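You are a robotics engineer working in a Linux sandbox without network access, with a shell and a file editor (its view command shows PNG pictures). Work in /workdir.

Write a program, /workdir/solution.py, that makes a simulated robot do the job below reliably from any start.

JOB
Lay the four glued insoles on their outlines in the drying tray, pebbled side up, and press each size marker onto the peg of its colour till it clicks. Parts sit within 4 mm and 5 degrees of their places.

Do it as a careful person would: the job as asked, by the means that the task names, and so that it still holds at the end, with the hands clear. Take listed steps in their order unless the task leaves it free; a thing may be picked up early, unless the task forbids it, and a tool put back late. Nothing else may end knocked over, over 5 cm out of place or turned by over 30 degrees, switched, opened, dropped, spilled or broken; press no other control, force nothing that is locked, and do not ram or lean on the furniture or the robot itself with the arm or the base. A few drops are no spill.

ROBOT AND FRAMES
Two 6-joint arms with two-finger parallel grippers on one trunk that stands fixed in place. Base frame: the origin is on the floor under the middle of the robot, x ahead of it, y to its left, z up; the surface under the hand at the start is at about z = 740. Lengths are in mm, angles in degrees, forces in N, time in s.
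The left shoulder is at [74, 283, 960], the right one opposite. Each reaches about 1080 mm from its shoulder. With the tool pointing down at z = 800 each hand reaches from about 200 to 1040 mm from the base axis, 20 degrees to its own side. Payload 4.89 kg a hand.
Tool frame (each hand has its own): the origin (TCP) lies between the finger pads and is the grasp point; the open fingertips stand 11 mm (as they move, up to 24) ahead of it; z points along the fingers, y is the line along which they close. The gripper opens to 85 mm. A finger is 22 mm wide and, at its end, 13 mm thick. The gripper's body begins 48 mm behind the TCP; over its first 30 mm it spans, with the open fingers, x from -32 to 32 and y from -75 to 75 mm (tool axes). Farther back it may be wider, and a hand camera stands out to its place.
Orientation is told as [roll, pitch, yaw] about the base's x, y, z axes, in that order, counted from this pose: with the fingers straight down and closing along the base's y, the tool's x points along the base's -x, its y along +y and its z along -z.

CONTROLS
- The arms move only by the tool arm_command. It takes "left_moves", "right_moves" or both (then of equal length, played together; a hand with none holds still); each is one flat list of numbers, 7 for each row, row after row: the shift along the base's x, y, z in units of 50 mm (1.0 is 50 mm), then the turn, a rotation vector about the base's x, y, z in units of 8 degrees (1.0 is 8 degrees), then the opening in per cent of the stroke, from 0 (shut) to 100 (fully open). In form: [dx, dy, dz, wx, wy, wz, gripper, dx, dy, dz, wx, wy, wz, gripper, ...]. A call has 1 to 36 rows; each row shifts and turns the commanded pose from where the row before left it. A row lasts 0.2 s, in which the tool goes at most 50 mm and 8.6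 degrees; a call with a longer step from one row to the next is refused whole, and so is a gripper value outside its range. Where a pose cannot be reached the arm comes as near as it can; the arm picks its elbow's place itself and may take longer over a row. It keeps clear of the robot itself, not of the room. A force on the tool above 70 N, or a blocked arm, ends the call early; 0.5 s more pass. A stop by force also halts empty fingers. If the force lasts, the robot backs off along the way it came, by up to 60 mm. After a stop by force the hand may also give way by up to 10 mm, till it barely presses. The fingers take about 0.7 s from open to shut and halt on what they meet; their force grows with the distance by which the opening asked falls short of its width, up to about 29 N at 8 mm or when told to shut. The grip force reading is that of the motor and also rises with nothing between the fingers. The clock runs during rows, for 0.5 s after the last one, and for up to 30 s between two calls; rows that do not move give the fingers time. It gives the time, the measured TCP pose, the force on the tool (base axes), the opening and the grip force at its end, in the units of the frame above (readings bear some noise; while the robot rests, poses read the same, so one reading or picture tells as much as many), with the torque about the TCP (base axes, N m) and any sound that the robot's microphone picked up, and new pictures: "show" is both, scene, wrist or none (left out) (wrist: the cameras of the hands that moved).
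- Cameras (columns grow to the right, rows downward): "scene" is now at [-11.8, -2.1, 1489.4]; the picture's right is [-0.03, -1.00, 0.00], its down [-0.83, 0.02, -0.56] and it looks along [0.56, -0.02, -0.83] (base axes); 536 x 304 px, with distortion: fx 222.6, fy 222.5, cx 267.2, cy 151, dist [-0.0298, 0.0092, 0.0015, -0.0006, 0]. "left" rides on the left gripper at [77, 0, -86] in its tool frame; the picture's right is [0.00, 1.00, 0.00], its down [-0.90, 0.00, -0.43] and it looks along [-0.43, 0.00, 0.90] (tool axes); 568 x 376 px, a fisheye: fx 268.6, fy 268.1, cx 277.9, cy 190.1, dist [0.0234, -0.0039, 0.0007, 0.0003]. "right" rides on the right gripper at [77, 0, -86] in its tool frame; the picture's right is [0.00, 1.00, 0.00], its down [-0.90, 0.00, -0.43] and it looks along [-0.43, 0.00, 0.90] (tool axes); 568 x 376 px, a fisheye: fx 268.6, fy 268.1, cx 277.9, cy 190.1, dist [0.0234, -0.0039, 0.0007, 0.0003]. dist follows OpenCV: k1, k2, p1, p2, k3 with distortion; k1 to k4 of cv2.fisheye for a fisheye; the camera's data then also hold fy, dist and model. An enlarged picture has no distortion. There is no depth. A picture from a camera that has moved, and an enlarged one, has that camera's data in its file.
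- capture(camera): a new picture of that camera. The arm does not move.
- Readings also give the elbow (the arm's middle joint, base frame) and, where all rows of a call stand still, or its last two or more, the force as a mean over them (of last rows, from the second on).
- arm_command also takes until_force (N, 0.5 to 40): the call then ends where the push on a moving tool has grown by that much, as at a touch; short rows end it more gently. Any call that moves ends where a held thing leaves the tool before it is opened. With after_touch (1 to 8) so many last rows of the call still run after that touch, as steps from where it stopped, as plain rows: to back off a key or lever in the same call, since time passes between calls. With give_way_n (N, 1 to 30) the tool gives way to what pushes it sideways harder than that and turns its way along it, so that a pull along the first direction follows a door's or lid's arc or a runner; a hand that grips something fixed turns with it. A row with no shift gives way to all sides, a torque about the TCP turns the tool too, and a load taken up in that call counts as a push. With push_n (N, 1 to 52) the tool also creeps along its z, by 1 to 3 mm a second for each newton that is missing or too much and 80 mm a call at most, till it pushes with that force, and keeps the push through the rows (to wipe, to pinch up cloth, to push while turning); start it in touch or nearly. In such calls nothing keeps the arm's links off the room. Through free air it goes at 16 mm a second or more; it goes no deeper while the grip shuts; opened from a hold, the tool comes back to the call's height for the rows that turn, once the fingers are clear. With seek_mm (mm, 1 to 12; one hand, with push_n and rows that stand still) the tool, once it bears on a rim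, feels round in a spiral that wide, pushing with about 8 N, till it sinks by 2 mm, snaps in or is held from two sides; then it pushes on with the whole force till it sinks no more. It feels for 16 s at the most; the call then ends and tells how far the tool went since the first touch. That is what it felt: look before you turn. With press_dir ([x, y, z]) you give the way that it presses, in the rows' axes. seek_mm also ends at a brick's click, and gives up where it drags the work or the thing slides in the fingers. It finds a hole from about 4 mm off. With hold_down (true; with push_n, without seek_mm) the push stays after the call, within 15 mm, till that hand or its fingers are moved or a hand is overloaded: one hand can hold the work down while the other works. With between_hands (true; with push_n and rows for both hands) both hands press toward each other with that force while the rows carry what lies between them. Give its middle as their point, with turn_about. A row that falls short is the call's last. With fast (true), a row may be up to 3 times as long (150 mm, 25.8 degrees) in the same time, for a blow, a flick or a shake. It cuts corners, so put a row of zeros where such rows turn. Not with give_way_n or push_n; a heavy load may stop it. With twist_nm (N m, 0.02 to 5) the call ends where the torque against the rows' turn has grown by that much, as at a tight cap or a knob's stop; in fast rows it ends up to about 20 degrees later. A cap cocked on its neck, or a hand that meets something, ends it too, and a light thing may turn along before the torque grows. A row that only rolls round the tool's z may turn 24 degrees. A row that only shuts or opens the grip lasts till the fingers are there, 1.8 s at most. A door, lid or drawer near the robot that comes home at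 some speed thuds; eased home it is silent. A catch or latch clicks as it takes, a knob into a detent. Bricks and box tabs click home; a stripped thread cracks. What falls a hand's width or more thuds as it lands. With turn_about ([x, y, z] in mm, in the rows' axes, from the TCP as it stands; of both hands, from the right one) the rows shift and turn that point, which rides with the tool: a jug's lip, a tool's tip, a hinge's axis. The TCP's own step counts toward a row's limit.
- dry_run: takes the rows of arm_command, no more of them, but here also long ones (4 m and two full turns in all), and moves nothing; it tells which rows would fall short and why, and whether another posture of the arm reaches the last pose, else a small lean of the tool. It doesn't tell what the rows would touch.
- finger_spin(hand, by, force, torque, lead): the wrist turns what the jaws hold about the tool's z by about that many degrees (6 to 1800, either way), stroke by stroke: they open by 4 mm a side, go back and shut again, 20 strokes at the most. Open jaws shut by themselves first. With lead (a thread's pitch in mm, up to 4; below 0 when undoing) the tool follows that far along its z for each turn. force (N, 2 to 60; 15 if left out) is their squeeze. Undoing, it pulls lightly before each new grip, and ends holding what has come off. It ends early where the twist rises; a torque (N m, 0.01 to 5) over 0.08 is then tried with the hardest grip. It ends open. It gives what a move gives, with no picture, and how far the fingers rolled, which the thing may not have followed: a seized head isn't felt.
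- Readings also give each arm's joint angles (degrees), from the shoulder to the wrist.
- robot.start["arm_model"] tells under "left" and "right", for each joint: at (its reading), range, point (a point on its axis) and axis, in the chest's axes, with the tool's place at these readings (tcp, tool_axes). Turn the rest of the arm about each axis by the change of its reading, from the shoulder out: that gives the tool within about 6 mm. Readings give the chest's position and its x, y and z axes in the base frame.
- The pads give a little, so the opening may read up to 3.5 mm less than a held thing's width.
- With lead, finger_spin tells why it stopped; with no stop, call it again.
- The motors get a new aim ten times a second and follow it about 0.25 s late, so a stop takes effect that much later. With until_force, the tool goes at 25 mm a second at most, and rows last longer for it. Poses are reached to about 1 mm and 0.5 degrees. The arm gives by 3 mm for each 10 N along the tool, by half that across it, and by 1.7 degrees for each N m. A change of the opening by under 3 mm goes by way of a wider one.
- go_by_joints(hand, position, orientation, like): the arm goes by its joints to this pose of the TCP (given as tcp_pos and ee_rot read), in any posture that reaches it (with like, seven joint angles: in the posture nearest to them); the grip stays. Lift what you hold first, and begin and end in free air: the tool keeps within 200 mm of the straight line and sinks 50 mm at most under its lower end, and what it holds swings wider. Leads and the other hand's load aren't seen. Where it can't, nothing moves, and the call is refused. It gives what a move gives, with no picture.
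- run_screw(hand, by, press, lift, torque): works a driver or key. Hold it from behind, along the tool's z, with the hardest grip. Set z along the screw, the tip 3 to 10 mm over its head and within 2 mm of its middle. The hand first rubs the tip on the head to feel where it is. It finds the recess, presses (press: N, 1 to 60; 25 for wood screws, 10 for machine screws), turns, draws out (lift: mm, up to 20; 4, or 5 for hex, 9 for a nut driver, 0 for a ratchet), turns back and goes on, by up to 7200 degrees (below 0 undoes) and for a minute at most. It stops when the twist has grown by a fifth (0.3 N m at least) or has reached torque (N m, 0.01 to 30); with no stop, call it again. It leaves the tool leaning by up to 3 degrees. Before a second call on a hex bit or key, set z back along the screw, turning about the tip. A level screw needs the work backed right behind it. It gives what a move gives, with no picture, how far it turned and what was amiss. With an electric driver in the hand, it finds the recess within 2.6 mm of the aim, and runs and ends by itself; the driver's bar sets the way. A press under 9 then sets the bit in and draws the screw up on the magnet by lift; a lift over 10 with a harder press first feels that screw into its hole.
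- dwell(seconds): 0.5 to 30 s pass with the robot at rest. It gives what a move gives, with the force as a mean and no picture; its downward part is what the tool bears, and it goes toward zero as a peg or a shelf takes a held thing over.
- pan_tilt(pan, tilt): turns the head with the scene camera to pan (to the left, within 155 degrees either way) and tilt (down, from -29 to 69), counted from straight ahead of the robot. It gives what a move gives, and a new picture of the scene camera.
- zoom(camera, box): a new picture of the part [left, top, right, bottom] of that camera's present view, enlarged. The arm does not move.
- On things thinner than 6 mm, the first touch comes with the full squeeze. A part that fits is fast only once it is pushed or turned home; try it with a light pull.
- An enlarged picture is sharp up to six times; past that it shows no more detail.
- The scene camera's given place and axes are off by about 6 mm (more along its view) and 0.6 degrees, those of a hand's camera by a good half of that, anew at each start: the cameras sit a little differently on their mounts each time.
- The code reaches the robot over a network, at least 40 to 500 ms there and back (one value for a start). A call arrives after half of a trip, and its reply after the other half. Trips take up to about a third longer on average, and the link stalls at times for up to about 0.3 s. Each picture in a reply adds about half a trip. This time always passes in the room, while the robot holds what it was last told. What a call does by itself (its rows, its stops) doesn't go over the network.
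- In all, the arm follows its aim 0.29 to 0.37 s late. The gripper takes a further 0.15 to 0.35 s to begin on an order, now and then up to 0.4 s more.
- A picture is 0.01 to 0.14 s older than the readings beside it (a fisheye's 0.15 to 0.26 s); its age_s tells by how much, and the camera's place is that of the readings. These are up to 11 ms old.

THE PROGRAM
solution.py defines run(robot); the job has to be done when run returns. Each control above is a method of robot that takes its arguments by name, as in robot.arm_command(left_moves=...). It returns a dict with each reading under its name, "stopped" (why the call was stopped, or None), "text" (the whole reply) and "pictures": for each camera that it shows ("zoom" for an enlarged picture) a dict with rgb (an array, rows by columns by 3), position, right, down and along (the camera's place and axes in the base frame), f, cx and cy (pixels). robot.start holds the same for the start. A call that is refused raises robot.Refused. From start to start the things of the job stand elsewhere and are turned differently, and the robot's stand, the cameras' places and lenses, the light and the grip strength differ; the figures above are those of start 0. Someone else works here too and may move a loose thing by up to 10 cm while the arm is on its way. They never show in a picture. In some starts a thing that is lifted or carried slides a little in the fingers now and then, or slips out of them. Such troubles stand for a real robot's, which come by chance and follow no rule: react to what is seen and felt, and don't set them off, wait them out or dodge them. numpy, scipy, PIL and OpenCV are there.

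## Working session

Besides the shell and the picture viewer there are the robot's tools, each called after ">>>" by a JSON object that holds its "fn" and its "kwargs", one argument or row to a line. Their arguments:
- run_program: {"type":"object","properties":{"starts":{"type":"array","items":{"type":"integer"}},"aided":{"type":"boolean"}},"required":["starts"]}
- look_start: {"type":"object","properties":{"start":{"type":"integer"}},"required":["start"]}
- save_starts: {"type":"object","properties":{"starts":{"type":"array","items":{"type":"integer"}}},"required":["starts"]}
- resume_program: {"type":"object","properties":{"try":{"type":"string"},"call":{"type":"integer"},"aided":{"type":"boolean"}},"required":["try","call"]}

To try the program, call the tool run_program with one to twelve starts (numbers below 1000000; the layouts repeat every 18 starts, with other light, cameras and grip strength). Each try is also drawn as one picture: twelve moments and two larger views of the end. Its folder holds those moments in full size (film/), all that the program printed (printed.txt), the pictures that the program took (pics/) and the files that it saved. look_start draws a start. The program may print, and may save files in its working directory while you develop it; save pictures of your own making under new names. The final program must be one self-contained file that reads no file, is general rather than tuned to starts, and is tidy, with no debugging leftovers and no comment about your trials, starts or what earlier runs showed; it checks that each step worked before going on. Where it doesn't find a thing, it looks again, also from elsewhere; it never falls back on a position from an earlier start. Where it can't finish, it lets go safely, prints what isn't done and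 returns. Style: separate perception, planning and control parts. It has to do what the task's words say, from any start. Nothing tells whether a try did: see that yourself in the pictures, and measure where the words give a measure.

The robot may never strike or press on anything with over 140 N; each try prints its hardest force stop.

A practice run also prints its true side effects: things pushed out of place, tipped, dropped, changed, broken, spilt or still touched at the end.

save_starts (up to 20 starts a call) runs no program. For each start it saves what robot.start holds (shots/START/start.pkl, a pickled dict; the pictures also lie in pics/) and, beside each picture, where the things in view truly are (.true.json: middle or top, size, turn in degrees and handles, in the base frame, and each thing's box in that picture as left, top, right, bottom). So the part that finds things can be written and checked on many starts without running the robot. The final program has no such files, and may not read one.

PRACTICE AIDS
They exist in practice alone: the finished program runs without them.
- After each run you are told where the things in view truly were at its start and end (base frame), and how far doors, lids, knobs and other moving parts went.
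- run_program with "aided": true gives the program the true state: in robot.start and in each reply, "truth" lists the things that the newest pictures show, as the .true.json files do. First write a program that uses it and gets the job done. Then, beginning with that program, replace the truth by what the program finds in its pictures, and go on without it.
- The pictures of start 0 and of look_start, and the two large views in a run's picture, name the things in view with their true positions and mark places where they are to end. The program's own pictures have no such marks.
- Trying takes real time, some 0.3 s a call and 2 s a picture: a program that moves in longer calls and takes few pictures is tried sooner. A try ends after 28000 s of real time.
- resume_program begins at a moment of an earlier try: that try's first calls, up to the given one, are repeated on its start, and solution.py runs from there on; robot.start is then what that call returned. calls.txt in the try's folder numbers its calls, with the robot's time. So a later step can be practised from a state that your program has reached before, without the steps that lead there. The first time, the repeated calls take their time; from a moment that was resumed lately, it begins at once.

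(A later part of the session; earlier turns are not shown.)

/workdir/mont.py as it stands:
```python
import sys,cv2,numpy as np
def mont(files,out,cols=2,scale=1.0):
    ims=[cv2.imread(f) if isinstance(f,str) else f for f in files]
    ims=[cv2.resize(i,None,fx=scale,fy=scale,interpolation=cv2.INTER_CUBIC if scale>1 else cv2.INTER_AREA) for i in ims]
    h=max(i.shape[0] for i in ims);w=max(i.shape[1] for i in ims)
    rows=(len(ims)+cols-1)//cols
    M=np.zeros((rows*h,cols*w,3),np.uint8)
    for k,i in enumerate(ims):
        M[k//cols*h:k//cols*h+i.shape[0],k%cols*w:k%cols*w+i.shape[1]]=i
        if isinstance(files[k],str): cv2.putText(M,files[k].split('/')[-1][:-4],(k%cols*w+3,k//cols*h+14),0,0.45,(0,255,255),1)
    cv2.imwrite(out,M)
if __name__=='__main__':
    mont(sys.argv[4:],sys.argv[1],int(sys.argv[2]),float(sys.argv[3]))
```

>>> {"fn": "run_program", "kwargs": {
  "starts": [1,3,4,11,15,16],
  "aided": true
}}

```text
start 1: the program ran to its end; ended at 584 s after 288 calls; force stops 0; side effects: none; picture: runs/014_start1/film.png
truly, at the start (base frame, mm): drying tray middle [574.0, -305.0, 753.0], turned -90.0 degrees; small left insole middle [577.0, 184.0, 764.0], turned -92.0 degrees; small right insole middle [585.0, -20.0, 764.0], turned -91.0 degrees; large left insole middle [581.0, 82.0, 764.0], turned -88.0 degrees; large right insole middle [581.0, 290.0, 764.0], turned -89.0 degrees; size marker middle [408.0, -69.0, 755.0], turned -167.0 degrees; size marker middle [402.0, 146.0, 752.0], turned -91.0 degrees; sample label middle [733.0, 505.0, 815.0], turned -90.0 degrees; label feeder middle [771.0, 504.0, 777.0], turned -90.0 degrees; orange-banded insole pair middle [632.0, 519.0, 749.0], turned -178.0 degrees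; insole board middle [565.0, 135.0, 750.0], turned -90.0 degrees; green-banded insole pair middle [538.0, 520.0, 749.0], turned 178.0 degrees; yellow-banded insole pair middle [444.0, 519.0, 749.0], turned -177.0 degrees
truly, at the end (base frame, mm): drying tray middle [574.0, -305.0, 753.0], turned -90.0 degrees; small left insole middle [570.0, -156.0, 757.0], turned -90.0 degrees; small right insole middle [571.0, -246.0, 757.0], turned -90.0 degrees; large left insole middle [588.0, -351.0, 757.0], turned -90.0 degrees; large right insole middle [588.0, -450.0, 757.0], turned -90.0 degrees; size marker middle [449.0, -202.0, 763.0], turned -171.0 degrees; size marker middle [449.0, -401.0, 763.0], turned -143.0 degrees; yellow-banded insole pair middle [444.0, 519.0, 749.0], turned -177.0 degrees; yellow duster middle [550.0, -674.0, 754.0]; sample box right inner wall middle [540.0, 703.0, 741.0], turned to 0.0 degrees (shut 90.0, open 0.0); green-banded insole pair middle [538.0, 520.0, 749.0], turned 178.0 degrees; sample box right wall top middle [540.0, 742.0, 741.0], turned to 0.0 degrees (shut 90.0, open 0.0); sample box right front ear middle [448.0, 797.0, 741.0], turned to -0.0 degrees (shut 90.0, open 0.0); sample box right outer wall middle [540.0, 782.0, 741.0], turned to -0.0 degrees (shut 90.0, open 0.0); orange-banded insole pair middle [632.0, 519.0, 749.0], turned -178.0 degrees; sample label middle [733.0, 505.0, 815.0], turned -90.0 degrees
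truly, parts that move: sample box right inner wall turns from 90 (shut) to 0 (open) degrees: 0 at the start, 0 to 0 on the way, 0 at the end; sample box right wall top turns from 90 (shut) to 0 (open) degrees: 0 at the start, 0 to 0 on the way, 0 at the end; sample box right front ear turns from 90 (shut) to 0 (open) degrees: -0 at the start, -0 to -0 on the way, -0 at the end; sample box right outer wall turns from 90 (shut) to 0 (open) degrees: -0 at the start, -0 to -0 on the way, -0 at the end
All insoles and markers are in their places.
calls 288 real 702 sim 584.2 {'arm_command': [152, 444.6], 'pan_tilt': [1, 2.7], 'zoom': [24, 48.6], 'dry_run': [58, 45.1], 'capture': [53, 118.2]} cpu 42

start 3: the program ran to its end; ended at 550 s after 310 calls; force stops 0; side effects: none; picture: runs/014_start3/film.png
truly, at the start (base frame, mm): drying tray middle [469.0, -348.0, 753.0], turned -90.0 degrees; small left insole middle [477.0, 134.0, 764.0], turned -92.0 degrees; small right insole middle [485.0, -70.0, 764.0], turned -91.0 degrees; large left insole middle [481.0, 32.0, 764.0], turned -88.0 degrees; large right insole middle [481.0, 240.0, 764.0], turned -89.0 degrees; size marker middle [308.0, -28.0, 755.0], turned 138.0 degrees; size marker middle [328.0, 244.0, 759.0], turned -117.0 degrees; insole board middle [465.0, 85.0, 750.0], turned -90.0 degrees; drying tray leaflet middle [768.0, -89.0, 873.0], turned -90.0 degrees; sample label middle [633.0, 455.0, 815.0], turned -90.0 degrees; label feeder middle [671.0, 455.0, 777.0], turned -90.0 degrees; orange-banded insole pair middle [532.0, 470.0, 749.0], turned -178.0 degrees
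truly, at the end (base frame, mm): drying tray middle [469.0, -348.0, 753.0], turned -90.0 degrees; small left insole middle [465.0, -199.0, 757.0], turned -90.0 degrees; small right insole middle [466.0, -289.0, 757.0], turned -91.0 degrees; large left insole middle [482.0, -393.0, 757.0], turned -90.0 degrees; large right insole middle [481.0, -495.0, 757.0], turned -90.0 degrees; size marker middle [344.0, -244.0, 763.0], turned 143.0 degrees; size marker middle [343.0, -443.0, 763.0], turned -112.0 degrees; sample box right inner wall middle [439.0, 653.0, 741.0], turned to 0.0 degrees (shut 90.0, open 0.0); yellow duster middle [451.0, -724.0, 754.0]; sample box right wall top middle [439.0, 692.0, 741.0], turned to 0.0 degrees (shut 90.0, open 0.0); sample box right outer wall middle [439.0, 732.0, 741.0], turned to -0.0 degrees (shut 90.0, open 0.0); green-banded insole pair middle [438.0, 470.0, 749.0], turned 178.0 degrees; sample box right back ear middle [531.0, 747.0, 741.0], turned to 0.0 degrees (shut 90.0, open 0.0); yellow-banded insole pair middle [344.0, 470.0, 749.0], turned -177.0 degrees; sample label middle [633.0, 455.0, 815.0], turned -90.0 degrees; orange-banded insole pair middle [532.0, 470.0, 749.0], turned -178.0 degrees
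truly, parts that move: sample box right inner wall turns from 90 (shut) to 0 (open) degrees: 0 at the start, 0 to 0 on the way, 0 at the end; sample box right wall top turns from 90 (shut) to 0 (open) degrees: 0 at the start, 0 to 0 on the way, 0 at the end; sample box right outer wall turns from 90 (shut) to 0 (open) degrees: -0 at the start, -0 to -0 on the way, -0 at the end; sample box right front ear turns from 90 (shut) to 0 (open) degrees: -0 at the start, -0 to -0 on the way, -0 at the end; sample box right back ear turns from 90 (shut) to 0 (open) degrees: 0 at the start, 0 to 0 on the way, 0 at the end; sample box right lid wing turns from 90 (shut) to 0 (open) degrees: 0 at the start, 0 to 0 on the way, 0 at the end
small right insole: a move was cut short: stopped in row 17 (right hand): the held thing left the tool; the commanded pose is now the measured one
large left insole: a move was cut short: stopped in row 17 (right hand): the held thing left the tool; the commanded pose is now the measured one
All insoles and markers are in their places.
calls 310 real 719 sim 549.8 {'arm_command': [163, 436.5], 'pan_tilt': [3, 7.0], 'zoom': [22, 45.4], 'dry_run': [61, 44.2], 'capture': [61, 129.2]} cpu 53

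start 4: the program ran to its end; ended at 2074 s after 770 calls; force stops 0; side effects: none; picture: runs/014_start4/film.png
truly, at the start (base frame, mm): drying tray middle [412.0, -258.0, 753.0], turned -90.0 degrees; small left insole middle [427.0, 234.0, 764.0], turned -92.0 degrees; small right insole middle [435.0, 30.0, 764.0], turned -91.0 degrees; large left insole middle [431.0, 132.0, 764.0], turned -88.0 degrees; large right insole middle [431.0, 340.0, 764.0], turned -89.0 degrees; size marker middle [237.0, 139.0, 751.0], turned -90.0 degrees; size marker middle [272.0, 35.0, 759.0], turned 127.0 degrees; insole board middle [415.0, 185.0, 750.0], turned -90.0 degrees; drying tray leaflet middle [755.0, -79.0, 873.0], turned -94.0 degrees; green buffing cloth middle [565.0, -632.0, 762.0]
truly, at the end (base frame, mm): drying tray middle [412.0, -258.0, 753.0], turned -90.0 degrees; small left insole middle [409.0, -110.0, 757.0], turned -90.0 degrees; small right insole middle [409.0, -200.0, 757.0], turned -90.0 degrees; large left insole middle [424.0, -303.0, 757.0], turned -90.0 degrees; large right insole middle [424.0, -404.0, 757.0], turned -90.0 degrees; size marker middle [287.0, -153.0, 763.0], turned -90.0 degrees; size marker middle [272.0, 35.0, 759.0], turned 127.0 degrees; sample label middle [583.0, 555.0, 815.0], turned -90.0 degrees; yellow duster middle [401.0, -624.0, 754.0]; green-banded insole pair middle [388.0, 570.0, 749.0], turned 178.0 degrees; orange-banded insole pair middle [482.0, 570.0, 749.0], turned -178.0 degrees; green buffing cloth middle [565.0, -632.0, 762.0]; label feeder middle [621.0, 555.0, 777.0], turned -90.0 degrees; try-on sock middle [450.0, -855.0, 743.0]; sample box right lid wing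 middle [573.0, 853.0, 741.0], turned to 0.0 degrees (shut 90.0, open 0.0)
truly, parts that move: sample box right inner wall turns from 90 (shut) to 0 (open) degrees: 0 at the start, 0 to 0 on the way, 0 at the end; sample box right back ear turns from 90 (shut) to 0 (open) degrees: 0 at the start, 0 to 0 on the way, 0 at the end; sample box right lid wing turns from 90 (shut) to 0 (open) degrees: 0 at the start, 0 to 0 on the way, 0 at the end; sample box right outer wall turns from 90 (shut) to 0 (open) degrees: -0 at the start, -0 to -0 on the way, -0 at the end; sample box right wall top turns from 90 (shut) to 0 (open) degrees: 0 at the start, 0 to 0 on the way, 0 at the end
small left insole: a move was cut short: stopped in row 9 (right hand): the held thing left the tool; the commanded pose is now the measured one
small left insole: a move was cut short: stopped in row 25 (right hand): the held thing left the tool; the commanded pose is now the measured one
red marker: the left camera could not be calibrated
red marker: the left camera could not be calibrated
red marker: the left camera could not be calibrated
red marker: the left camera could not be calibrated
red marker: the left camera could not be calibrated
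red marker: the left camera could not be calibrated
red marker: the left camera could not be calibrated
red marker: the left camera could not be calibrated
Stopped: red marker did not work.
Not done: red marker
calls 770 real 2448 sim 2074.1 {'arm_command': [337, 1280.9], 'pan_tilt': [10, 23.0], 'zoom': [43, 93.1], 'dry_run': [199, 291.1], 'capture': [181, 392.5]} cpu 370

start 11: the program ran to its end; ended at 859 s after 453 calls; force stops 0; side effects: none; picture: runs/014_start11/film.png
truly, at the start (base frame, mm): drying tray middle [515.0, -205.0, 753.0], turned -90.0 degrees; small left insole middle [527.0, 284.0, 764.0], turned -92.0 degrees; small right insole middle [535.0, 80.0, 764.0], turned -91.0 degrees; large left insole middle [531.0, 182.0, 764.0], turned -89.0 degrees; large right insole middle [531.0, 390.0, 764.0], turned -89.0 degrees; size marker middle [355.0, 376.0, 752.0], turned -89.0 degrees; size marker middle [342.0, 223.0, 751.0], turned -118.0 degrees; drying tray leaflet middle [822.0, 1.0, 873.0], turned -77.0 degrees; insole board middle [515.0, 235.0, 750.0], turned -90.0 degrees; sample label middle [683.0, 605.0, 815.0], turned -90.0 degrees; label feeder middle [721.0, 604.0, 777.0], turned -90.0 degrees
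truly, at the end (base frame, mm): drying tray middle [515.0, -205.0, 753.0], turned -90.0 degrees; small left insole middle [512.0, -56.0, 757.0], turned -90.0 degrees; small right insole middle [512.0, -147.0, 757.0], turned -90.0 degrees; large left insole middle [528.0, -250.0, 757.0], turned -90.0 degrees; large right insole middle [528.0, -351.0, 757.0], turned -90.0 degrees; size marker middle [390.0, -101.0, 763.0], turned -176.0 degrees; size marker middle [390.0, -301.0, 763.0], turned -108.0 degrees; yellow-banded insole pair middle [394.0, 619.0, 749.0], turned -177.0 degrees; green-banded insole pair middle [488.0, 620.0, 749.0], turned 178.0 degrees; yellow duster middle [500.0, -574.0, 754.0]; orange-banded insole pair middle [582.0, 619.0, 749.0], turned -178.0 degrees; sample label middle [683.0, 605.0, 815.0], turned -90.0 degrees; sample box right inner wall middle [490.0, 803.0, 741.0], turned to 0.0 degrees (shut 90.0, open 0.0); green buffing cloth middle [665.0, -582.0, 762.0]; try-on sock middle [549.0, -805.0, 743.0]; sample box right wall top middle [490.0, 842.0, 741.0], turned to 0.0 degrees (shut 90.0, open 0.0)
truly, parts that move: sample box right inner wall turns from 90 (shut) to 0 (open) degrees: 0 at the start, 0 to 0 on the way, 0 at the end; sample box right wall top turns from 90 (shut) to 0 (open) degrees: 0 at the start, 0 to 0 on the way, 0 at the end; sample box right outer wall turns from 90 (shut) to 0 (open) degrees: -0 at the start, -0 to -0 on the way, -0 at the end; sample box right front ear turns from 90 (shut) to 0 (open) degrees: -0 at the start, -0 to -0 on the way, -0 at the end
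large right insole: a move was cut short: stopped in row 15 (right hand): the held thing left the tool; the commanded pose is now the measured one
red marker: the tray is not where it was
All insoles and markers are in their places.
calls 453 real 1154 sim 858.7 {'arm_command': [249, 788.8], 'pan_tilt': [3, 5.4], 'zoom': [41, 79.5], 'dry_run': [90, 64.5], 'capture': [70, 144.0]} cpu 68

start 15: the program ran to its end; ended at 518 s after 241 calls; force stops 0; side effects: none; picture: runs/014_start15/film.png
truly, at the start (base frame, mm): drying tray middle [574.0, -347.0, 753.0], turned 90.0 degrees; small left insole middle [591.0, 149.0, 764.0], turned -91.0 degrees; small right insole middle [602.0, -55.0, 764.0], turned -90.0 degrees; large left insole middle [596.0, 47.0, 764.0], turned -88.0 degrees; large right insole middle [594.0, 255.0, 764.0], turned -88.0 degrees; size marker middle [455.0, -79.0, 759.0], turned -146.0 degrees; size marker middle [408.0, 252.0, 751.0], turned 27.0 degrees; insole board middle [580.0, 100.0, 750.0], turned -89.0 degrees; green-banded insole pair middle [538.0, 520.0, 749.0], turned 178.0 degrees; sample label middle [733.0, 505.0, 815.0], turned -90.0 degrees; drying tray leaflet middle [911.0, -114.0, 873.0], turned -94.0 degrees; yellow-banded insole pair middle [444.0, 520.0, 749.0], turned -177.0 degrees; orange-banded insole pair middle [632.0, 520.0, 749.0], turned -178.0 degrees
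truly, at the end (base frame, mm): drying tray middle [574.0, -348.0, 753.0], turned 90.0 degrees; small left insole middle [578.0, -496.0, 757.0], turned 90.0 degrees; small right insole middle [577.0, -408.0, 757.0], turned 90.0 degrees; large left insole middle [562.0, -303.0, 757.0], turned 90.0 degrees; large right insole middle [561.0, -201.0, 757.0], turned 90.0 degrees; size marker middle [700.0, -451.0, 763.0], turned -146.0 degrees; size marker middle [699.0, -252.0, 763.0], turned 27.0 degrees; yellow-banded insole pair middle [444.0, 520.0, 749.0], turned -177.0 degrees; yellow duster middle [551.0, -674.0, 754.0]; sample box right inner wall middle [539.0, 703.0, 741.0], turned to 0.0 degrees (shut 90.0, open 0.0); green-banded insole pair middle [538.0, 520.0, 749.0], turned 178.0 degrees; sample box right wall top middle [539.0, 742.0, 741.0], turned to 0.0 degrees (shut 90.0, open 0.0); sample box right front ear middle [448.0, 797.0, 741.0], turned to -0.0 degrees (shut 90.0, open 0.0); sample box right outer wall middle [539.0, 782.0, 741.0], turned to -0.0 degrees (shut 90.0, open 0.0); orange-banded insole pair middle [632.0, 520.0, 749.0], turned -178.0 degrees; sample label middle [733.0, 505.0, 815.0], turned -90.0 degrees
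truly, parts that move: sample box right inner wall turns from 90 (shut) to 0 (open) degrees: 0 at the start, 0 to 0 on the way, 0 at the end; sample box right wall top turns from 90 (shut) to 0 (open) degrees: 0 at the start, 0 to 0 on the way, 0 at the end; sample box right front ear turns from 90 (shut) to 0 (open) degrees: -0 at the start, -0 to -0 on the way, -0 at the end; sample box right outer wall turns from 90 (shut) to 0 (open) degrees: -0 at the start, -0 to -0 on the way, -0 at the end
All insoles and markers are in their places.
calls 241 real 632 sim 518.3 {'arm_command': [127, 409.4], 'pan_tilt': [1, 2.8], 'zoom': [15, 33.8], 'dry_run': [47, 36.3], 'capture': [51, 114.9]} cpu 35

start 16: the program ran to its end; ended at 511 s after 263 calls; force stops 0; side effects: none; picture: runs/014_start16/film.png
truly, at the start (base frame, mm): drying tray middle [436.0, -352.0, 753.0], turned -87.0 degrees; small left insole middle [427.0, 134.0, 764.0], turned -92.0 degrees; small right insole middle [435.0, -70.0, 764.0], turned -91.0 degrees; large left insole middle [431.0, 32.0, 764.0], turned -88.0 degrees; large right insole middle [431.0, 240.0, 764.0], turned -89.0 degrees; size marker middle [241.0, -73.0, 751.0], turned -157.0 degrees; size marker middle [260.0, 123.0, 755.0], turned 90.0 degrees; sample label middle [583.0, 455.0, 815.0], turned -90.0 degrees; insole board middle [415.0, 85.0, 750.0], turned -90.0 degrees; label feeder middle [621.0, 454.0, 777.0], turned -90.0 degrees; drying tray leaflet middle [771.0, -161.0, 873.0], turned -90.0 degrees; orange-banded insole pair middle [482.0, 469.0, 749.0], turned -178.0 degrees; green-banded insole pair middle [388.0, 470.0, 749.0], turned 178.0 degrees
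truly, at the end (base frame, mm): drying tray middle [436.0, -352.0, 753.0], turned -87.0 degrees; small left insole middle [426.0, -203.0, 757.0], turned -87.0 degrees; small right insole middle [431.0, -293.0, 757.0], turned -88.0 degrees; large left insole middle [451.0, -396.0, 757.0], turned -87.0 degrees; large right insole middle [457.0, -497.0, 757.0], turned -87.0 degrees; size marker middle [306.0, -254.0, 763.0], turned -153.0 degrees; size marker middle [315.0, -453.0, 763.0], turned 91.0 degrees; yellow duster middle [400.0, -724.0, 754.0]; sample box right inner wall middle [390.0, 653.0, 741.0], turned to 0.0 degrees (shut 90.0, open 0.0); sample box right wall top middle [390.0, 692.0, 741.0], turned to 0.0 degrees (shut 90.0, open 0.0); sample box right outer wall middle [390.0, 732.0, 741.0], turned to -0.0 degrees (shut 90.0, open 0.0); sample label middle [583.0, 455.0, 815.0], turned -90.0 degrees; green buffing cloth middle [565.0, -732.0, 762.0]; sample box right back ear middle [481.0, 747.0, 741.0], turned to 0.0 degrees (shut 90.0, open 0.0); green-banded insole pair middle [388.0, 470.0, 749.0], turned 178.0 degrees; orange-banded insole pair middle [482.0, 469.0, 749.0], turned -178.0 degrees
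truly, parts that move: sample box right inner wall turns from 90 (shut) to 0 (open) degrees: 0 at the start, 0 to 0 on the way, 0 at the end; sample box right wall top turns from 90 (shut) to 0 (open) degrees: 0 at the start, 0 to 0 on the way, 0 at the end; sample box right outer wall turns from 90 (shut) to 0 (open) degrees: -0 at the start, -0 to -0 on the way, -0 at the end; sample box right back ear turns from 90 (shut) to 0 (open) degrees: 0 at the start, 0 to 0 on the way, 0 at the end; sample box right lid wing turns from 90 (shut) to 0 (open) degrees: 0 at the start, 0 to 0 on the way, 0 at the end; sample box right front ear turns from 90 (shut) to 0 (open) degrees: -0 at the start, -0 to -0 on the way, -0 at the end
All insoles and markers are in their places.
calls 263 real 650 sim 511.1 {'arm_command': [137, 410.2], 'pan_tilt': [1, 2.7], 'zoom': [19, 41.1], 'dry_run': [54, 42.3], 'capture': [52, 113.8]} cpu 38
```

```bash
cd /workdir/runs; n=$(grep -n "red marker: the left" 014_start4/log.txt | head -1 | cut -d: -f1); sed -n "$((n-75)),$((n))p" 014_start4/log.txt | cut -c1-230
```

```text
[182|374]   move right (237.0 138.5 840.0 | y59.2 l0.0,-0.0) err [-0.7  0.1  0.2] [ 0.1  0.1 -0.3]
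[185|381]   move right (237.0 138.5 840.0 | y169.2 l0.0,0.0) err [0.4 0.1 0.3] [-0.3  0.1  0.1]
[189|394]   move right (237.0 138.5 840.0 | y-50.8 l-0.0,-0.0) err [ 0.2 -0.3  0.1] [-0.1  0.1 -0.2]
[190|394]  marker [183, 186, 190] (236.4 139.3 751.9 | 0.0 t0.0) [0. 0. 1.] 0.29 [(0.91, 1), (0.91, 1), (0.92, 1)] true[237.0, 139.0, 751.0] y-90.0 t0 z[740.0, 762.0]
[191|394] PLAN yellow marker right (236.4 139.3 768.9 | y0.0 l0.0,-0.0) -> (283.8 -154.5 780.0 | y0.2 l0.0,-0.0) w24.0 o42.0 True
[192|397]   grip 42.0 42.5 0.0
[193|401]   move right (236.4 139.3 840.0 | y0.0 l0.0,-0.0) err [-0.6  0.3  0. ] [-0.1  0.  -0. ]
[194|403]   move right (236.4 139.3 797.1 | y0.0 l0.0,-0.0) err [ 0.6 -0.6 -0.3] [ 0.   0.  -0.1]
[195|403]  marker again 195 (236.2 139.6 751.6 | 0.0 t0.0) 0.13 true[237.0, 139.0, 751.0] y-90.0 t0 z[740.0, 762.0]
[196|407]   feel (236.2 139.6 768.6 | y0.0 l0.0,-0.0) free at [-0.1 -0.2  0.1] F [-0.7 -0.3 -0.1] T [-1.  0.  0.]
[197|409]   grip 0 24.0 28.3
[198|412]   move right (236.2 139.3 811.1 | y-0.1 l-0.1,0.0) err [0.1 0.  0.6] [ 0.1 -0.   0. ]
[199|415]   move right (312.3 140.0 811.7 | y-0.1 l-0.0,-0.0) err [ 0.4 -1.6  0. ] [-0.1  0.  -0. ]
[200|418]   move right (289.3 -28.5 811.7 | y0.1 l-0.1,-0.0) err [0.  0.9 1.6] [-0.  -0.  -0.2]
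[201|418]  in fingers 201 [0.5 0.3 0.3 0.3 0.2 0.1 0.2 0.1 0.1 0.1 0.2 0.1 0.1 0.3] (289.4 -27.6 796.2 | 0.0 t0.0) expected (289.4 -27.6 796.2 | 0.0 t0.0) true[290.0, -28.0, 796.0] y-90.0 t0 z[785.0, 807.0]
[202|418]  confirm 202 None
[202|418]  confirm 202 ('(413.4 -257.3 746.0 | -89.8 t0.0)', 67)
[202|418]  tray 202 ('(413.4 -257.3 746.0 | -89.8 t0.0)', 67)
[203|424]   move right (287.8 -153.7 813.3 | y0.1 l-0.1,-0.0) err [-0.6  0.5  1. ] [-0.  -0.  -0.2]
[204|424]  confirm 204 ('(412.0 -257.0 746.0 | -89.8 t0.0)', 98)
[205|427]   move right (286.5 -153.4 798.1 | y0.1 l-0.1,-0.0) err [-0.9  0.6  0.5] [-0.   0.  -0.2]
[206|429]   feel (286.5 -153.4 775.1 | y0.1 l-0.1,-0.0) stopped at [-0.4  0.3  6. ] F [-0.9 -0.3  2.5] T [-2.  3.  1.]
[207|431]   feel (286.1 -153.1 775.1 | y0.4 l-0.1,0.1) stopped at [ 0.2 -0.1  5.3] F [-0.3  0.2  1. ] T [ 0.  0. -2.]
[208|432]   grip 32.0 32.0 0.0
[209|436]   move right (286.3 -153.2 840.0 | y0.4 l-0.1,0.1) err [-0.4  0.7 -0.1] [-0. -0. -0.]
[211|439]   move right (286.6 -153.4 838.0 | y27.1 l0.0,-0.0) err [-0.1  0.   0.7] [-0.   0.1 -0. ]
[212|439]  confirm 212 ('(412.3 -256.9 746.0 | -89.7 t0.0)', 114)
[213|439]  mounted 213 True [0.4 0.4 0.7] (286.8 -153.4 763.0 | -89.7 t0.0) true[287.0, -153.0, 763.0] y-90.0 t0 z[752.0, 774.0]
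[214|442]   grip 0 0.0 22.1
[215|444]   move right (286.8 -153.4 840.0 | y27.1 l0.0,-0.0) err [ 0.  -0.2 -0.2] [-0.   0.1  0. ]
[216|446]   move right (286.8 -153.4 809.9 | y27.1 l0.0,-0.0) err [0.4 0.1 0.9] [-0.   0.1  0. ]
[217|448] HEARD snap
[217|448]   feel (286.8 -153.4 787.9 | y27.1 l0.0,-0.0) stopped at [ 0.2 -0.5 10.1] F [1.3 0.1 0.7] T [-1.  1.  0.]
[218|451]   move right (287.0 -153.9 840.0 | y27.1 l-0.0,0.1) err [0.2 0.5 0.2] [-0. -0.  0.]
[219|453]   grip 42.5 42.7 0.0
[221|455]   move right (286.8 -153.4 838.0 | y27.1 l0.0,-0.0) err [0.5 0.2 0. ] [-0.   0.1  0. ]
[222|455]  confirm 222 ('(412.2 -257.0 746.0 | -89.7 t0.0)', 119)
[223|455]  mounted 223 True [0.3 0.4 0.5] (286.7 -153.6 763.0 | -89.7 t0.0) true[287.0, -153.0, 763.0] y-90.0 t0 z[752.0, 774.0]
[225|460]   move right (272.0 36.0 865.0 | y49.6 l0.0,-0.0) err [-0.1  0.9 -0.3] [ 0.  -0.1 -0. ]
[226|460]  board 226 (410.5 184.5 748.0 | 91.0 t0.0)
[228|463]   move right (274.0 38.0 840.0 | y49.6 l0.0,-0.0) err [-0.1 -0.2  1.1] [ 0.  -0.1  0. ]
[231|470]   move right (274.0 38.0 840.0 | y159.6 l0.0,0.0) err [-0.4  0.   0.7] [-0.1  0.1 -0.1]
[235|482]   move right (274.0 38.0 840.0 | y-60.4 l-0.0,-0.0) err [-0.7 -0.2  0. ] [-0.3  0.1  0. ]
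[236|482]  marker [229, 232, 236] (271.5 35.0 759.8 | 0.0 t0.0) [0. 0. 1.] 0.28 [(0.91, 1), (0.9, 1), (0.9, 1)] true[272.0, 35.0, 759.0] y127.0 t0 z[748.0, 770.0]
[237|491]   move right (430.1 -629.9 1049.8 | y-47.9 l-0.0,-0.0) err [ 0.3 -0.8  0.7] [ 0.   0.  -0.4]
[240|501]   move left (359.9 -156.6 896.0 | y84.4 l0.0,-0.0) err [-0.4 -0.3 -0.1] [ 0.2 -0.   0. ]
[241|501]  tray 241 None
[243|509]   move left (359.9 -194.2 849.4 | y14.4 l20.0,-0.0) err [-0.2 -0.7  0.8] [-0.   0.1  0.2]
[244|509]  tray 244 None
[246|517]   move left (359.9 -125.8 830.6 | y-50.6 l-20.0,-0.0) err [0.2 0.  0.3] [ 0.  -0.1  0. ]
[247|517]  tray 247 None
[249|527]   move left (359.9 -156.6 866.0 | y174.4 l0.0,0.0) err [-0.6  0.8 -0.9] [ 0.1 -0.   0. ]
[250|527]  tray 250 None
[252|535]   move left (359.9 -182.7 893.7 | y-115.6 l10.0,0.0) err [-0.5  0.4 -0.4] [-0.   0.2 -0.2]
[253|535]  tray 253 None
[256|549]   move left (359.9 -156.6 896.0 | y84.4 l0.0,-0.0) err [-0.1 -0.6  0. ] [ 0.1  0.2 -0.2]
[257|549]  tray 257 None
[259|558]   move left (359.9 -194.2 849.4 | y14.4 l20.0,-0.0) err [-0.8  0.5  0.5] [ 0.  -0.2  0.1]
[260|558]  tray 260 None
[262|566]   move left (359.9 -125.8 830.6 | y-50.6 l-20.0,-0.0) err [ 0.3  0.7 -1.1] [ 0.3 -0.1 -0. ]
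[263|566]  tray 263 None
[265|577]   move left (359.9 -156.6 866.0 | y174.4 l0.0,0.0) err [-0.3  0.1  0. ] [ 0.   0.  -0.2]
[266|577]  tray 266 None
[268|586]   move left (359.9 -182.7 893.7 | y-115.6 l10.0,0.0) err [-0.5  1.1  0.4] [ 0.1  0.1 -0. ]
[269|586]  tray 269 None
[272|600]   move left (359.9 -156.6 896.0 | y84.4 l0.0,-0.0) err [-0.3  0.4  0. ] [ 0.1  0.2 -0.3]
[273|600]  tray 273 None
[275|608]   move left (359.9 -194.2 849.4 | y14.4 l20.0,-0.0) err [-0.6  0.1  0.7] [ 0.1 -0.   0.1]
[276|608]  tray 276 None
[278|617]   move left (359.9 -125.8 830.6 | y-50.6 l-20.0,-0.0) err [-0.2  0.5  0.5] [-0.1 -0.1 -0.1]
[279|617]  tray 279 None
[281|627]   move left (359.9 -156.6 866.0 | y174.4 l0.0,0.0) err [-0.4  1.3  0.2] [ 0.   0.  -0.2]
[282|627]  tray 282 None
[284|635]   move left (359.9 -182.7 893.7 | y-115.6 l10.0,0.0) err [-0.3  0.7  0.4] [0.  0.3 0.2]
[285|635]  tray 285 None
[285|635] PRINT red marker: the left camera could not be calibrated
```

```bash
cd /workdir/runs; grep -n "PLAN\|PRINT\|HEARD\| marker \|in fingers\|SEEK" 014_start11/log.txt | cut -c1-260;  n=$(grep -n "red marker: the tray" 014_start11/log.txt | head -1 | cut -d: -f1); sed -n "$((n-22)),$((n+12))p" 014_start11/log.txt | cut -c1-230
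```

```text
24:[4|11] search 4 yellow marker (352.0 371.5 755.0 | 0.0 t0.0)
25:[4|11] search 4 red marker (336.0 217.5 755.0 | 0.0 t0.0)
54:[27|63] PLAN small right insole right (508.2 76.5 777.7 | y-4.5 l-0.0,-0.0) -> (485.2 -150.1 770.7 | y-3.4 l-0.0,-0.0) w51.1 o67.1 True
97:[54|104] PLAN small left insole right (500.2 289.2 777.7 | y1.5 l0.0,-0.0) -> (485.0 -51.8 770.7 | y3.6 l0.0,-0.0) w51.1 o67.1 True
135:[81|145] PLAN large left insole right (499.9 186.4 776.2 | y4.5 l0.0,-0.0) -> (497.2 -244.9 769.2 | y3.1 l0.0,-0.0) w58.6 o74.6 True
172:[108|190] PLAN large right insole right (498.0 384.9 776.1 | y-2.0 l-0.3,-8.0) -> (495.0 -355.4 769.1 | y-2.9 l-0.4,-8.0) w58.6 o74.6 True
181:[116|208] PRINT large right insole: a move was cut short: stopped in row 15 (right hand): the held thing left the tool; the commanded pose is now the measured one
188:[122|222] search 122 yellow marker (351.0 369.5 755.0 | 0.0 t0.0)
189:[122|222] search 122 red marker (335.0 217.5 755.0 | 0.0 t0.0)
202:[132|240] PLAN large right insole right (501.2 295.7 776.1 | y-1.5 l-0.2,-8.0) -> (494.9 -355.7 769.1 | y-2.9 l-0.4,-8.0) w58.6 o74.6 True
237:[171|321]  marker [159, 162, 166, 171] (356.0 376.2 752.9 | 1.1 t90.1) [-1. -0. -0.] 0.51 [(0.19, 0), (-0.41, 0), (0.27, 0), (-0.73, 0)] true[355.0, 376.0, 752.0] y-89.0 t90 z[738.0, 766.0]
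250:[184|321] PLAN yellow marker right (355.9 376.2 775.9 | y91.1 l0.0,-0.1) -> (515.5 84.0 783.0 | y90.0 l0.0,-0.0) w22.0 o40.0 False
254:[188|334]  marker again 188 (355.2 377.5 750.3 | 1.1 t90.1) 0.12 true[355.0, 376.0, 752.0] y-89.0 t90 z[738.0, 766.0]
271:[214|389]  marker [204, 207, 211, 214] (515.4 83.3 760.5 | -179.7 t89.1) [-1. -0.  0.] 0.38 [(0.32, 0), (-0.37, 0), (0.13, 0), (0.76, 1)] true[515.0, 83.0, 760.0] y-90.0 t90 z[746.0, 774.0]
272:[215|389] PLAN yellow marker right (505.2 83.3 778.8 | y0.3 l0.2,-29.1) -> (529.0 85.5 778.5 | y-0.0 l0.0,40.0) w24.0 o42.0 False
276:[219|396]  marker again 219 (515.4 83.5 760.3 | -179.7 t89.1) 0.15 true[515.0, 83.0, 760.0] y-90.0 t90 z[746.0, 774.0]
291:[241|442]  marker [234, 237, 241] (522.7 84.6 760.0 | 0.0 t0.0) [0. 0. 1.] 0.25 [(0.91, 1), (0.9, 1), (0.91, 1)] true[523.0, 84.0, 759.0] y-176.0 t0 z[748.0, 770.0]
292:[242|442] PLAN yellow marker right (522.7 84.6 777.0 | y0.0 l0.0,-0.0) -> (390.1 -100.5 780.0 | y0.1 l0.0,-0.0) w24.0 o42.0 True
296:[246|451]  marker again 246 (523.1 84.8 759.7 | 0.0 t0.0) 0.14 true[523.0, 84.0, 759.0] y-176.0 t0 z[748.0, 770.0]
301:[251|461]  in fingers 251 [ 0.2  0.1  0.1  0.3  0.3  0.5  0.6  0.3  0.2  0.1 -0.  -0.3 -0.3 -0.3] (395.1 25.4 793.8 | 0.0 t0.0) expected (395.1 25.4 793.8 | 0.0 t0.0) true[395.0, 25.0, 793.0] y-176.0 t0 z[782.0, 804.0]
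316:[267|486] HEARD snap
328:[286|516]  marker [279, 282, 286] (342.6 223.5 751.9 | 0.0 t0.0) [0. 0. 1.] 0.31 [(0.92, 1), (0.91, 1), (0.91, 1)] true[342.0, 223.0, 751.0] y-118.0 t0 z[740.0, 762.0]
329:[287|516] PLAN red marker right (342.6 223.5 768.9 | y0.0 l0.0,-0.0) -> (390.4 -300.7 780.0 | y0.1 l0.0,-0.0) w24.0 o42.0 True
333:[291|524]  marker again 291 (342.9 224.0 751.5 | 0.0 t0.0) 0.25 true[342.0, 223.0, 751.0] y-118.0 t0 z[740.0, 762.0]
340:[298|543]  in fingers 298 [-20.1 -19.9 -18.4 -15.5 -17.2 -17.7 -16.9  26.7  30.2  32.1  31.8  30.7  28.5  24.3] (409.0 -196.9 803.4 | 0.0 t0.5) expected (396.0 -197.0 793.3 | 0.0 t0.0) true[395.0, -197.0, 839.0] y-108.0 t4 z[828.0, 851.0]
347:[304|559] SEEK ['chest axes: [[1.0, 0.0, 0.0], [0.0, 1.0, 0.0], [0.0, 0.0, 1.0]]', 'head pan, tilt: [3.3, 56.2]', 'stopped in row 3 (right hand): it sank and bears again, or is held from two sides; the commanded pose is now the measured one']
350:[307|564]  in fingers 307 [-20.5 -21.  -20.2 -17.9 -18.4 -18.  -16.4  13.7  15.4  16.3  16.1  14.8  12.8  10.2] (406.1 -198.3 804.9 | 0.0 t3.2) expected (396.2 -198.3 793.6 | 0.0 t0.3) true[382.0, -198.0, 830.0] y-108.0 t4 z[818.0, 841.0]
359:[315|595] SEEK ['chest position: [-0.2, 0.2, 960.1]', 'chest axes: [[1.0, 0.0, 0.0002], [0.0, 1.0, -0.0002], [-0.0002, 0.0002, 1.0]]', 'head pan, tilt: [3.3, 56.2]']
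362:[318|600]  in fingers 318 [-4.7 -3.6 -1.8  0.8 -0.3 -1.2 -1.5  0.3  0.5  0.6  0.3 -0.4 -1.3 -2.4] (393.3 -197.7 796.3 | 0.5 t2.7) expected (396.3 -197.6 793.3 | 0.5 t0.3) true[371.0, -198.0, 817.0] y-107.0 t2 z[805.0, 828.0]
372:[324|614] PRINT red marker: the tray is not where it was
387:[340|663] search 340 red marker (335.0 215.5 755.0 | 0.0 t0.0)
397:[360|708]  marker [349, 352, 356, 360] (341.0 218.6 752.3 | -90.5 t87.0) [-0.  -1.   0.1] 0.31 [(0.39, 1), (0.13, 0), (-0.28, 0), (0.79, 1)] true[341.0, 218.0, 752.0] y-174.0 t88 z[736.0, 767.0]
398:[361|708] PLAN red marker right (341.0 216.0 773.1 | y89.5 l7.0,-0.1) -> (514.0 102.0 776.3 | y90.0 l-52.0,0.0) w24.0 o42.0 False
402:[365|714]  marker again 365 (340.8 218.8 751.5 | -90.5 t87.0) 0.09 true[341.0, 218.0, 752.0] y-174.0 t88 z[736.0, 767.0]
417:[387|765]  marker [380, 383, 387] (514.4 94.0 759.8 | 0.0 t0.0) [0. 0. 1.] 0.32 [(0.91, 1), (0.9, 1), (0.9, 1)] true[514.0, 94.0, 759.0] y-109.0 t0 z[748.0, 770.0]
418:[388|765] PLAN red marker right (514.4 94.0 776.8 | y0.0 l0.0,-0.0) -> (390.3 -300.9 780.0 | y0.1 l0.0,-0.0) w24.0 o42.0 True
422:[392|774]  marker again 392 (514.4 94.4 759.4 | 0.0 t0.0) 0.2 true[514.0, 94.0, 759.0] y-109.0 t0 z[748.0, 770.0]
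428:[398|789]  in fingers 398 [ 0.4  0.2  0.3  0.4  0.4  0.6  0.7  0.5  0.3  0.2  0.2 -0.  -0.2 -0.3] (395.2 -198.0 794.3 | 0.0 t0.0) expected (395.2 -198.0 794.3 | 0.0 t0.0) true[395.0, -198.0, 794.0] y-109.0 t1 z[783.0, 805.0]
443:[414|812] HEARD snap
493:[453|859] PRINT All insoles and markers are in their places.
494:[453|859] PRINT calls 453 real 1154 sim 858.7 {'arm_command': [249, 788.8], 'pan_tilt': [3, 5.4], 'zoom': [41, 79.5], 'dry_run': [90, 64.5], 'capture': [70, 144.0]} cpu 68
[307|564]  in fingers 307 [-20.5 -21.  -20.2 -17.9 -18.4 -18.  -16.4  13.7  15.4  16.3  16.1  14.8  12.8  10.2] (406.1 -198.3 804.9 | 0.0 t3.2) expected (396.2 -198.3 793.6 | 0.0 t0.3) true[382.0, -198.0, 830.0] y-108.0 t4 z[818.0
[308|564]  confirm 308 ('(515.4 -204.8 746.0 | -89.9 t0.0)', 70)
[309|568]   move right (369.3 -300.7 800.1 | y0.3 l0.1,-3.4) err [ 1.2  1.2 -0.3] [ 0.1 -0.1 -0. ]
[310|568]  confirm 310 None
[310|568]  tray 310 None
[311|573]   move right (369.6 -300.4 834.8 | y0.3 l0.1,-3.4) err [0.4 0.  0. ] [ 0.1 -0.  -0. ]
[312|573]  confirm 312 ('(515.3 -204.4 746.0 | -89.9 t0.0)', 88)
[313|576]   move right (369.4 -300.3 775.0 | y0.3 l0.1,-3.4) err [0.6 0.  0.3] [ 0.1 -0.1 -0. ]
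[314|578]   feel (369.4 -300.3 752.0 | y0.3 l0.1,-3.4) stopped at [ 0.8 -0.3 22.2] F [-0.5 -0.1 -0.2] T [1. 2. 2.]
[315|595] SEEK ['chest position: [-0.2, 0.2, 960.1]', 'chest axes: [[1.0, 0.0, 0.0002], [0.0, 1.0, -0.0002], [-0.0002, 0.0002, 1.0]]', 'head pan, tilt: [3.3, 56.2]']
[316|597]   move right (363.9 -301.6 800.1 | y0.2 l0.3,-3.6) err [ 0.2 -0.9 -3.1] [-0.1  0.4 -0.5]
[317|600]   move right (375.0 -197.3 787.5 | y0.3 l0.1,-3.4) err [ 0.1 -0.6 -0.2] [-0.2 -0.2  0.4]
[318|600]  in fingers 318 [-4.7 -3.6 -1.8  0.8 -0.3 -1.2 -1.5  0.3  0.5  0.6  0.3 -0.4 -1.3 -2.4] (393.3 -197.7 796.3 | 0.5 t2.7) expected (396.3 -197.6 793.3 | 0.5 t0.3) true[371.0, -198.0, 817.0] y-107.0 t2 z[805.0, 828.0]
[319|600]  confirm 319 None
[319|600]  tray 319 None
[320|605]   move right (375.0 -197.4 822.3 | y0.4 l0.1,-3.4) err [0.3 0.2 0. ] [-0.2 -0.2  0.3]
[321|605]  confirm 321 None
[321|605]  tray 321 None
[322|609]   move right (375.1 -197.4 857.3 | y0.5 l0.1,-3.5) err [-0.6  0.4 -0.1] [-0.1 -0.2  0.2]
[323|609]  confirm 323 None
[323|609]  tray 323 None
[324|614]   move right (375.0 -197.3 892.2 | y0.5 l0.0,-3.5) err [-0.2  0.2 -0.7] [-0.1 -0.2  0.2]
[324|614] PRINT red marker: the tray is not where it was
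[325|617]   move right (363.9 -301.6 892.1 | y0.2 l0.3,-3.6) err [-0.6  0.4 -0.2] [-0.2 -0.1  0.1]
[326|618]   move right (369.3 -300.7 892.1 | y0.3 l0.1,-3.4) err [ 0.2 -0.2  0. ] [ 0.  -0.3 -0. ]
[327|621]   move right (384.6 -197.3 892.1 | y0.3 l0.1,-0.4) err [-0.2 -0.1  0.4] [ 0.2 -0.2 -0.1]
[328|624]   move right (374.0 -304.8 892.1 | y0.2 l0.2,-0.2) err [ 0.4 -0.7  0. ] [-0.3  0.1 -0. ]
[329|625]   move right (378.9 -300.7 892.1 | y0.3 l0.1,-0.4) err [-0.6 -0.5  0.8] [-0.1 -0.2 -0.1]
[330|628]   move right (397.7 -197.2 892.1 | y0.3 l0.1,0.1) err [-0.9 -0.1 -0.3] [ 0.2 -0.1 -0.1]
[331|632]   move right (397.2 24.8 892.1 | y0.2 l0.1,0.1) err [-0.3  0.5 -0.4] [ 0.2 -0.1 -0. ]
[332|636]   move right (415.5 223.6 892.1 | y0.2 l0.1,0.1) err [-0.4 -1.   0.8] [ 0.2 -0.1 -0. ]
[333|639]   move right (344.3 223.6 892.1 | y0.2 l0.1,0.1) err [0.2 0.6 0.2] [ 0.2 -0.1 -0. ]
[334|647]   feel (342.9 224.0 765.5 | y0.0 l0.0,-0.0) free at [ 1.7 -1.1  1.2] F [-0.9 -0.5  0.8] T [ 2. -2.  4.]
[335|648]   grip 32.0 32.5 0.0
[336|652]   move right (343.5 223.6 840.0 | y-0.0 l0.1,-0.0) err [ 0.6 -0.  -0.3] [ 0.2 -0.  -0.3]
```

```bash
cd /workdir/runs; sed -n 328,350p 014_start11/log.txt | cut -c1-300; cd ../dev; python3 lv.py 014_start11 291 298 299 307 318 319
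```

```text
[286|516]  marker [279, 282, 286] (342.6 223.5 751.9 | 0.0 t0.0) [0. 0. 1.] 0.31 [(0.92, 1), (0.91, 1), (0.91, 1)] true[342.0, 223.0, 751.0] y-118.0 t0 z[740.0, 762.0]
[287|516] PLAN red marker right (342.6 223.5 768.9 | y0.0 l0.0,-0.0) -> (390.4 -300.7 780.0 | y0.1 l0.0,-0.0) w24.0 o42.0 True
[288|519]   grip 42.0 42.5 0.1
[289|522]   move right (342.6 223.5 840.0 | y0.0 l0.0,-0.0) err [ 0.1 -0.6 -0.3] [ 0.2  0.1 -0.3]
[290|524]   move right (342.6 223.5 797.1 | y0.0 l0.0,-0.0) err [ 0.5 -0.7 -0.3] [0.1 0.1 0.2]
[291|524]  marker again 291 (342.9 224.0 751.5 | 0.0 t0.0) 0.25 true[342.0, 223.0, 751.0] y-118.0 t0 z[740.0, 762.0]
[292|528]   feel (342.9 224.0 768.5 | y0.0 l0.0,-0.0) free at [ 1.5 -0.4 -0.3] F [-0.2  0.6 -0.3] T [-3.  3.  0.]
[293|530]   grip 0 23.8 41.8
[294|532]   move right (344.3 223.6 810.7 | y0.2 l0.1,0.1) err [-0.4  0.  -0.5] [-0.  0.  0.]
[295|535]   move right (415.5 223.6 810.2 | y0.2 l0.1,0.1) err [ 0.3  0.3 -0.7] [-0.  0.  0.]
[296|539]   move right (397.2 24.8 810.2 | y0.2 l0.1,0.1) err [-0.4  0.8 -1. ] [-0.  0.  0.]
[297|543]   move right (397.7 -197.2 810.2 | y0.3 l0.1,0.1) err [-0.2  0.2 -0.2] [-0.   0.  -0.1]
[298|543]  in fingers 298 [-20.1 -19.9 -18.4 -15.5 -17.2 -17.7 -16.9  26.7  30.2  32.1  31.8  30.7  28.5  24.3] (409.0 -196.9 803.4 | 0.0 t0.5) expected (396.0 -197.0 793.3 | 0.0 t0.0) true[395.0, -197.0, 839.0] y-108.0 t4 z[828.0, 851.0]
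[299|543]  confirm 299 ('(515.3 -204.9 746.0 | -89.9 t0.0)', 88)
[300|547]   move right (378.9 -300.7 810.0 | y0.3 l0.1,-0.4) err [-0.3  0.3  0.6] [-0.2 -0.1 -0.1]
[301|547]  confirm 301 ('(515.1 -204.5 746.0 | -89.9 t0.0)', 69)
[302|550]   move right (378.7 -300.4 787.5 | y0.3 l0.1,-0.4) err [-0.5  0.3  0.1] [-0.2  0.  -0.1]
[303|551]   feel (378.7 -300.4 764.5 | y0.3 l0.1,-0.4) stopped at [-0.1 -0.6 21.7] F [0.4 0.2 0.5] T [-2. -2.  2.]
[304|559] STOP stopped in row 3 (right hand): it sank and bears again, or is held from two sides; the commanded pose is now the measured one
[304|559] SEEK ['chest axes: [[1.0, 0.0, 0.0], [0.0, 1.0, 0.0], [0.0, 0.0, 1.0]]', 'head pan, tilt: [3.3, 56.2]', 'stopped in row 3 (right hand): it sank and bears again, or is held from two sides; the commanded pose is now the measured one']
[305|561]   move right (374.0 -304.8 810.0 | y0.2 l0.2,-0.2) err [ 0.   0.3 -0.1] [0.1 0.  0. ]
[306|564]   move right (384.6 -197.3 800.0 | y0.3 l0.1,-0.4) err [-0.  -1.1  0.1] [ 0.2  0.2 -0.1]
[307|564]  in fingers 307 [-20.5 -21.  -20.2 -17.9 -18.4 -18.  -16.4  13.7  15.4  16.3  16.1  14.8  12.8  10.2] (406.1 -198.3 804.9 | 0.0 t3.2) expected (396.2 -198.3 793.6 | 0.0 t0.3) true[382.0, -198.0, 830.0] y-108.0 t4 z[818.0, 841.0]
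```

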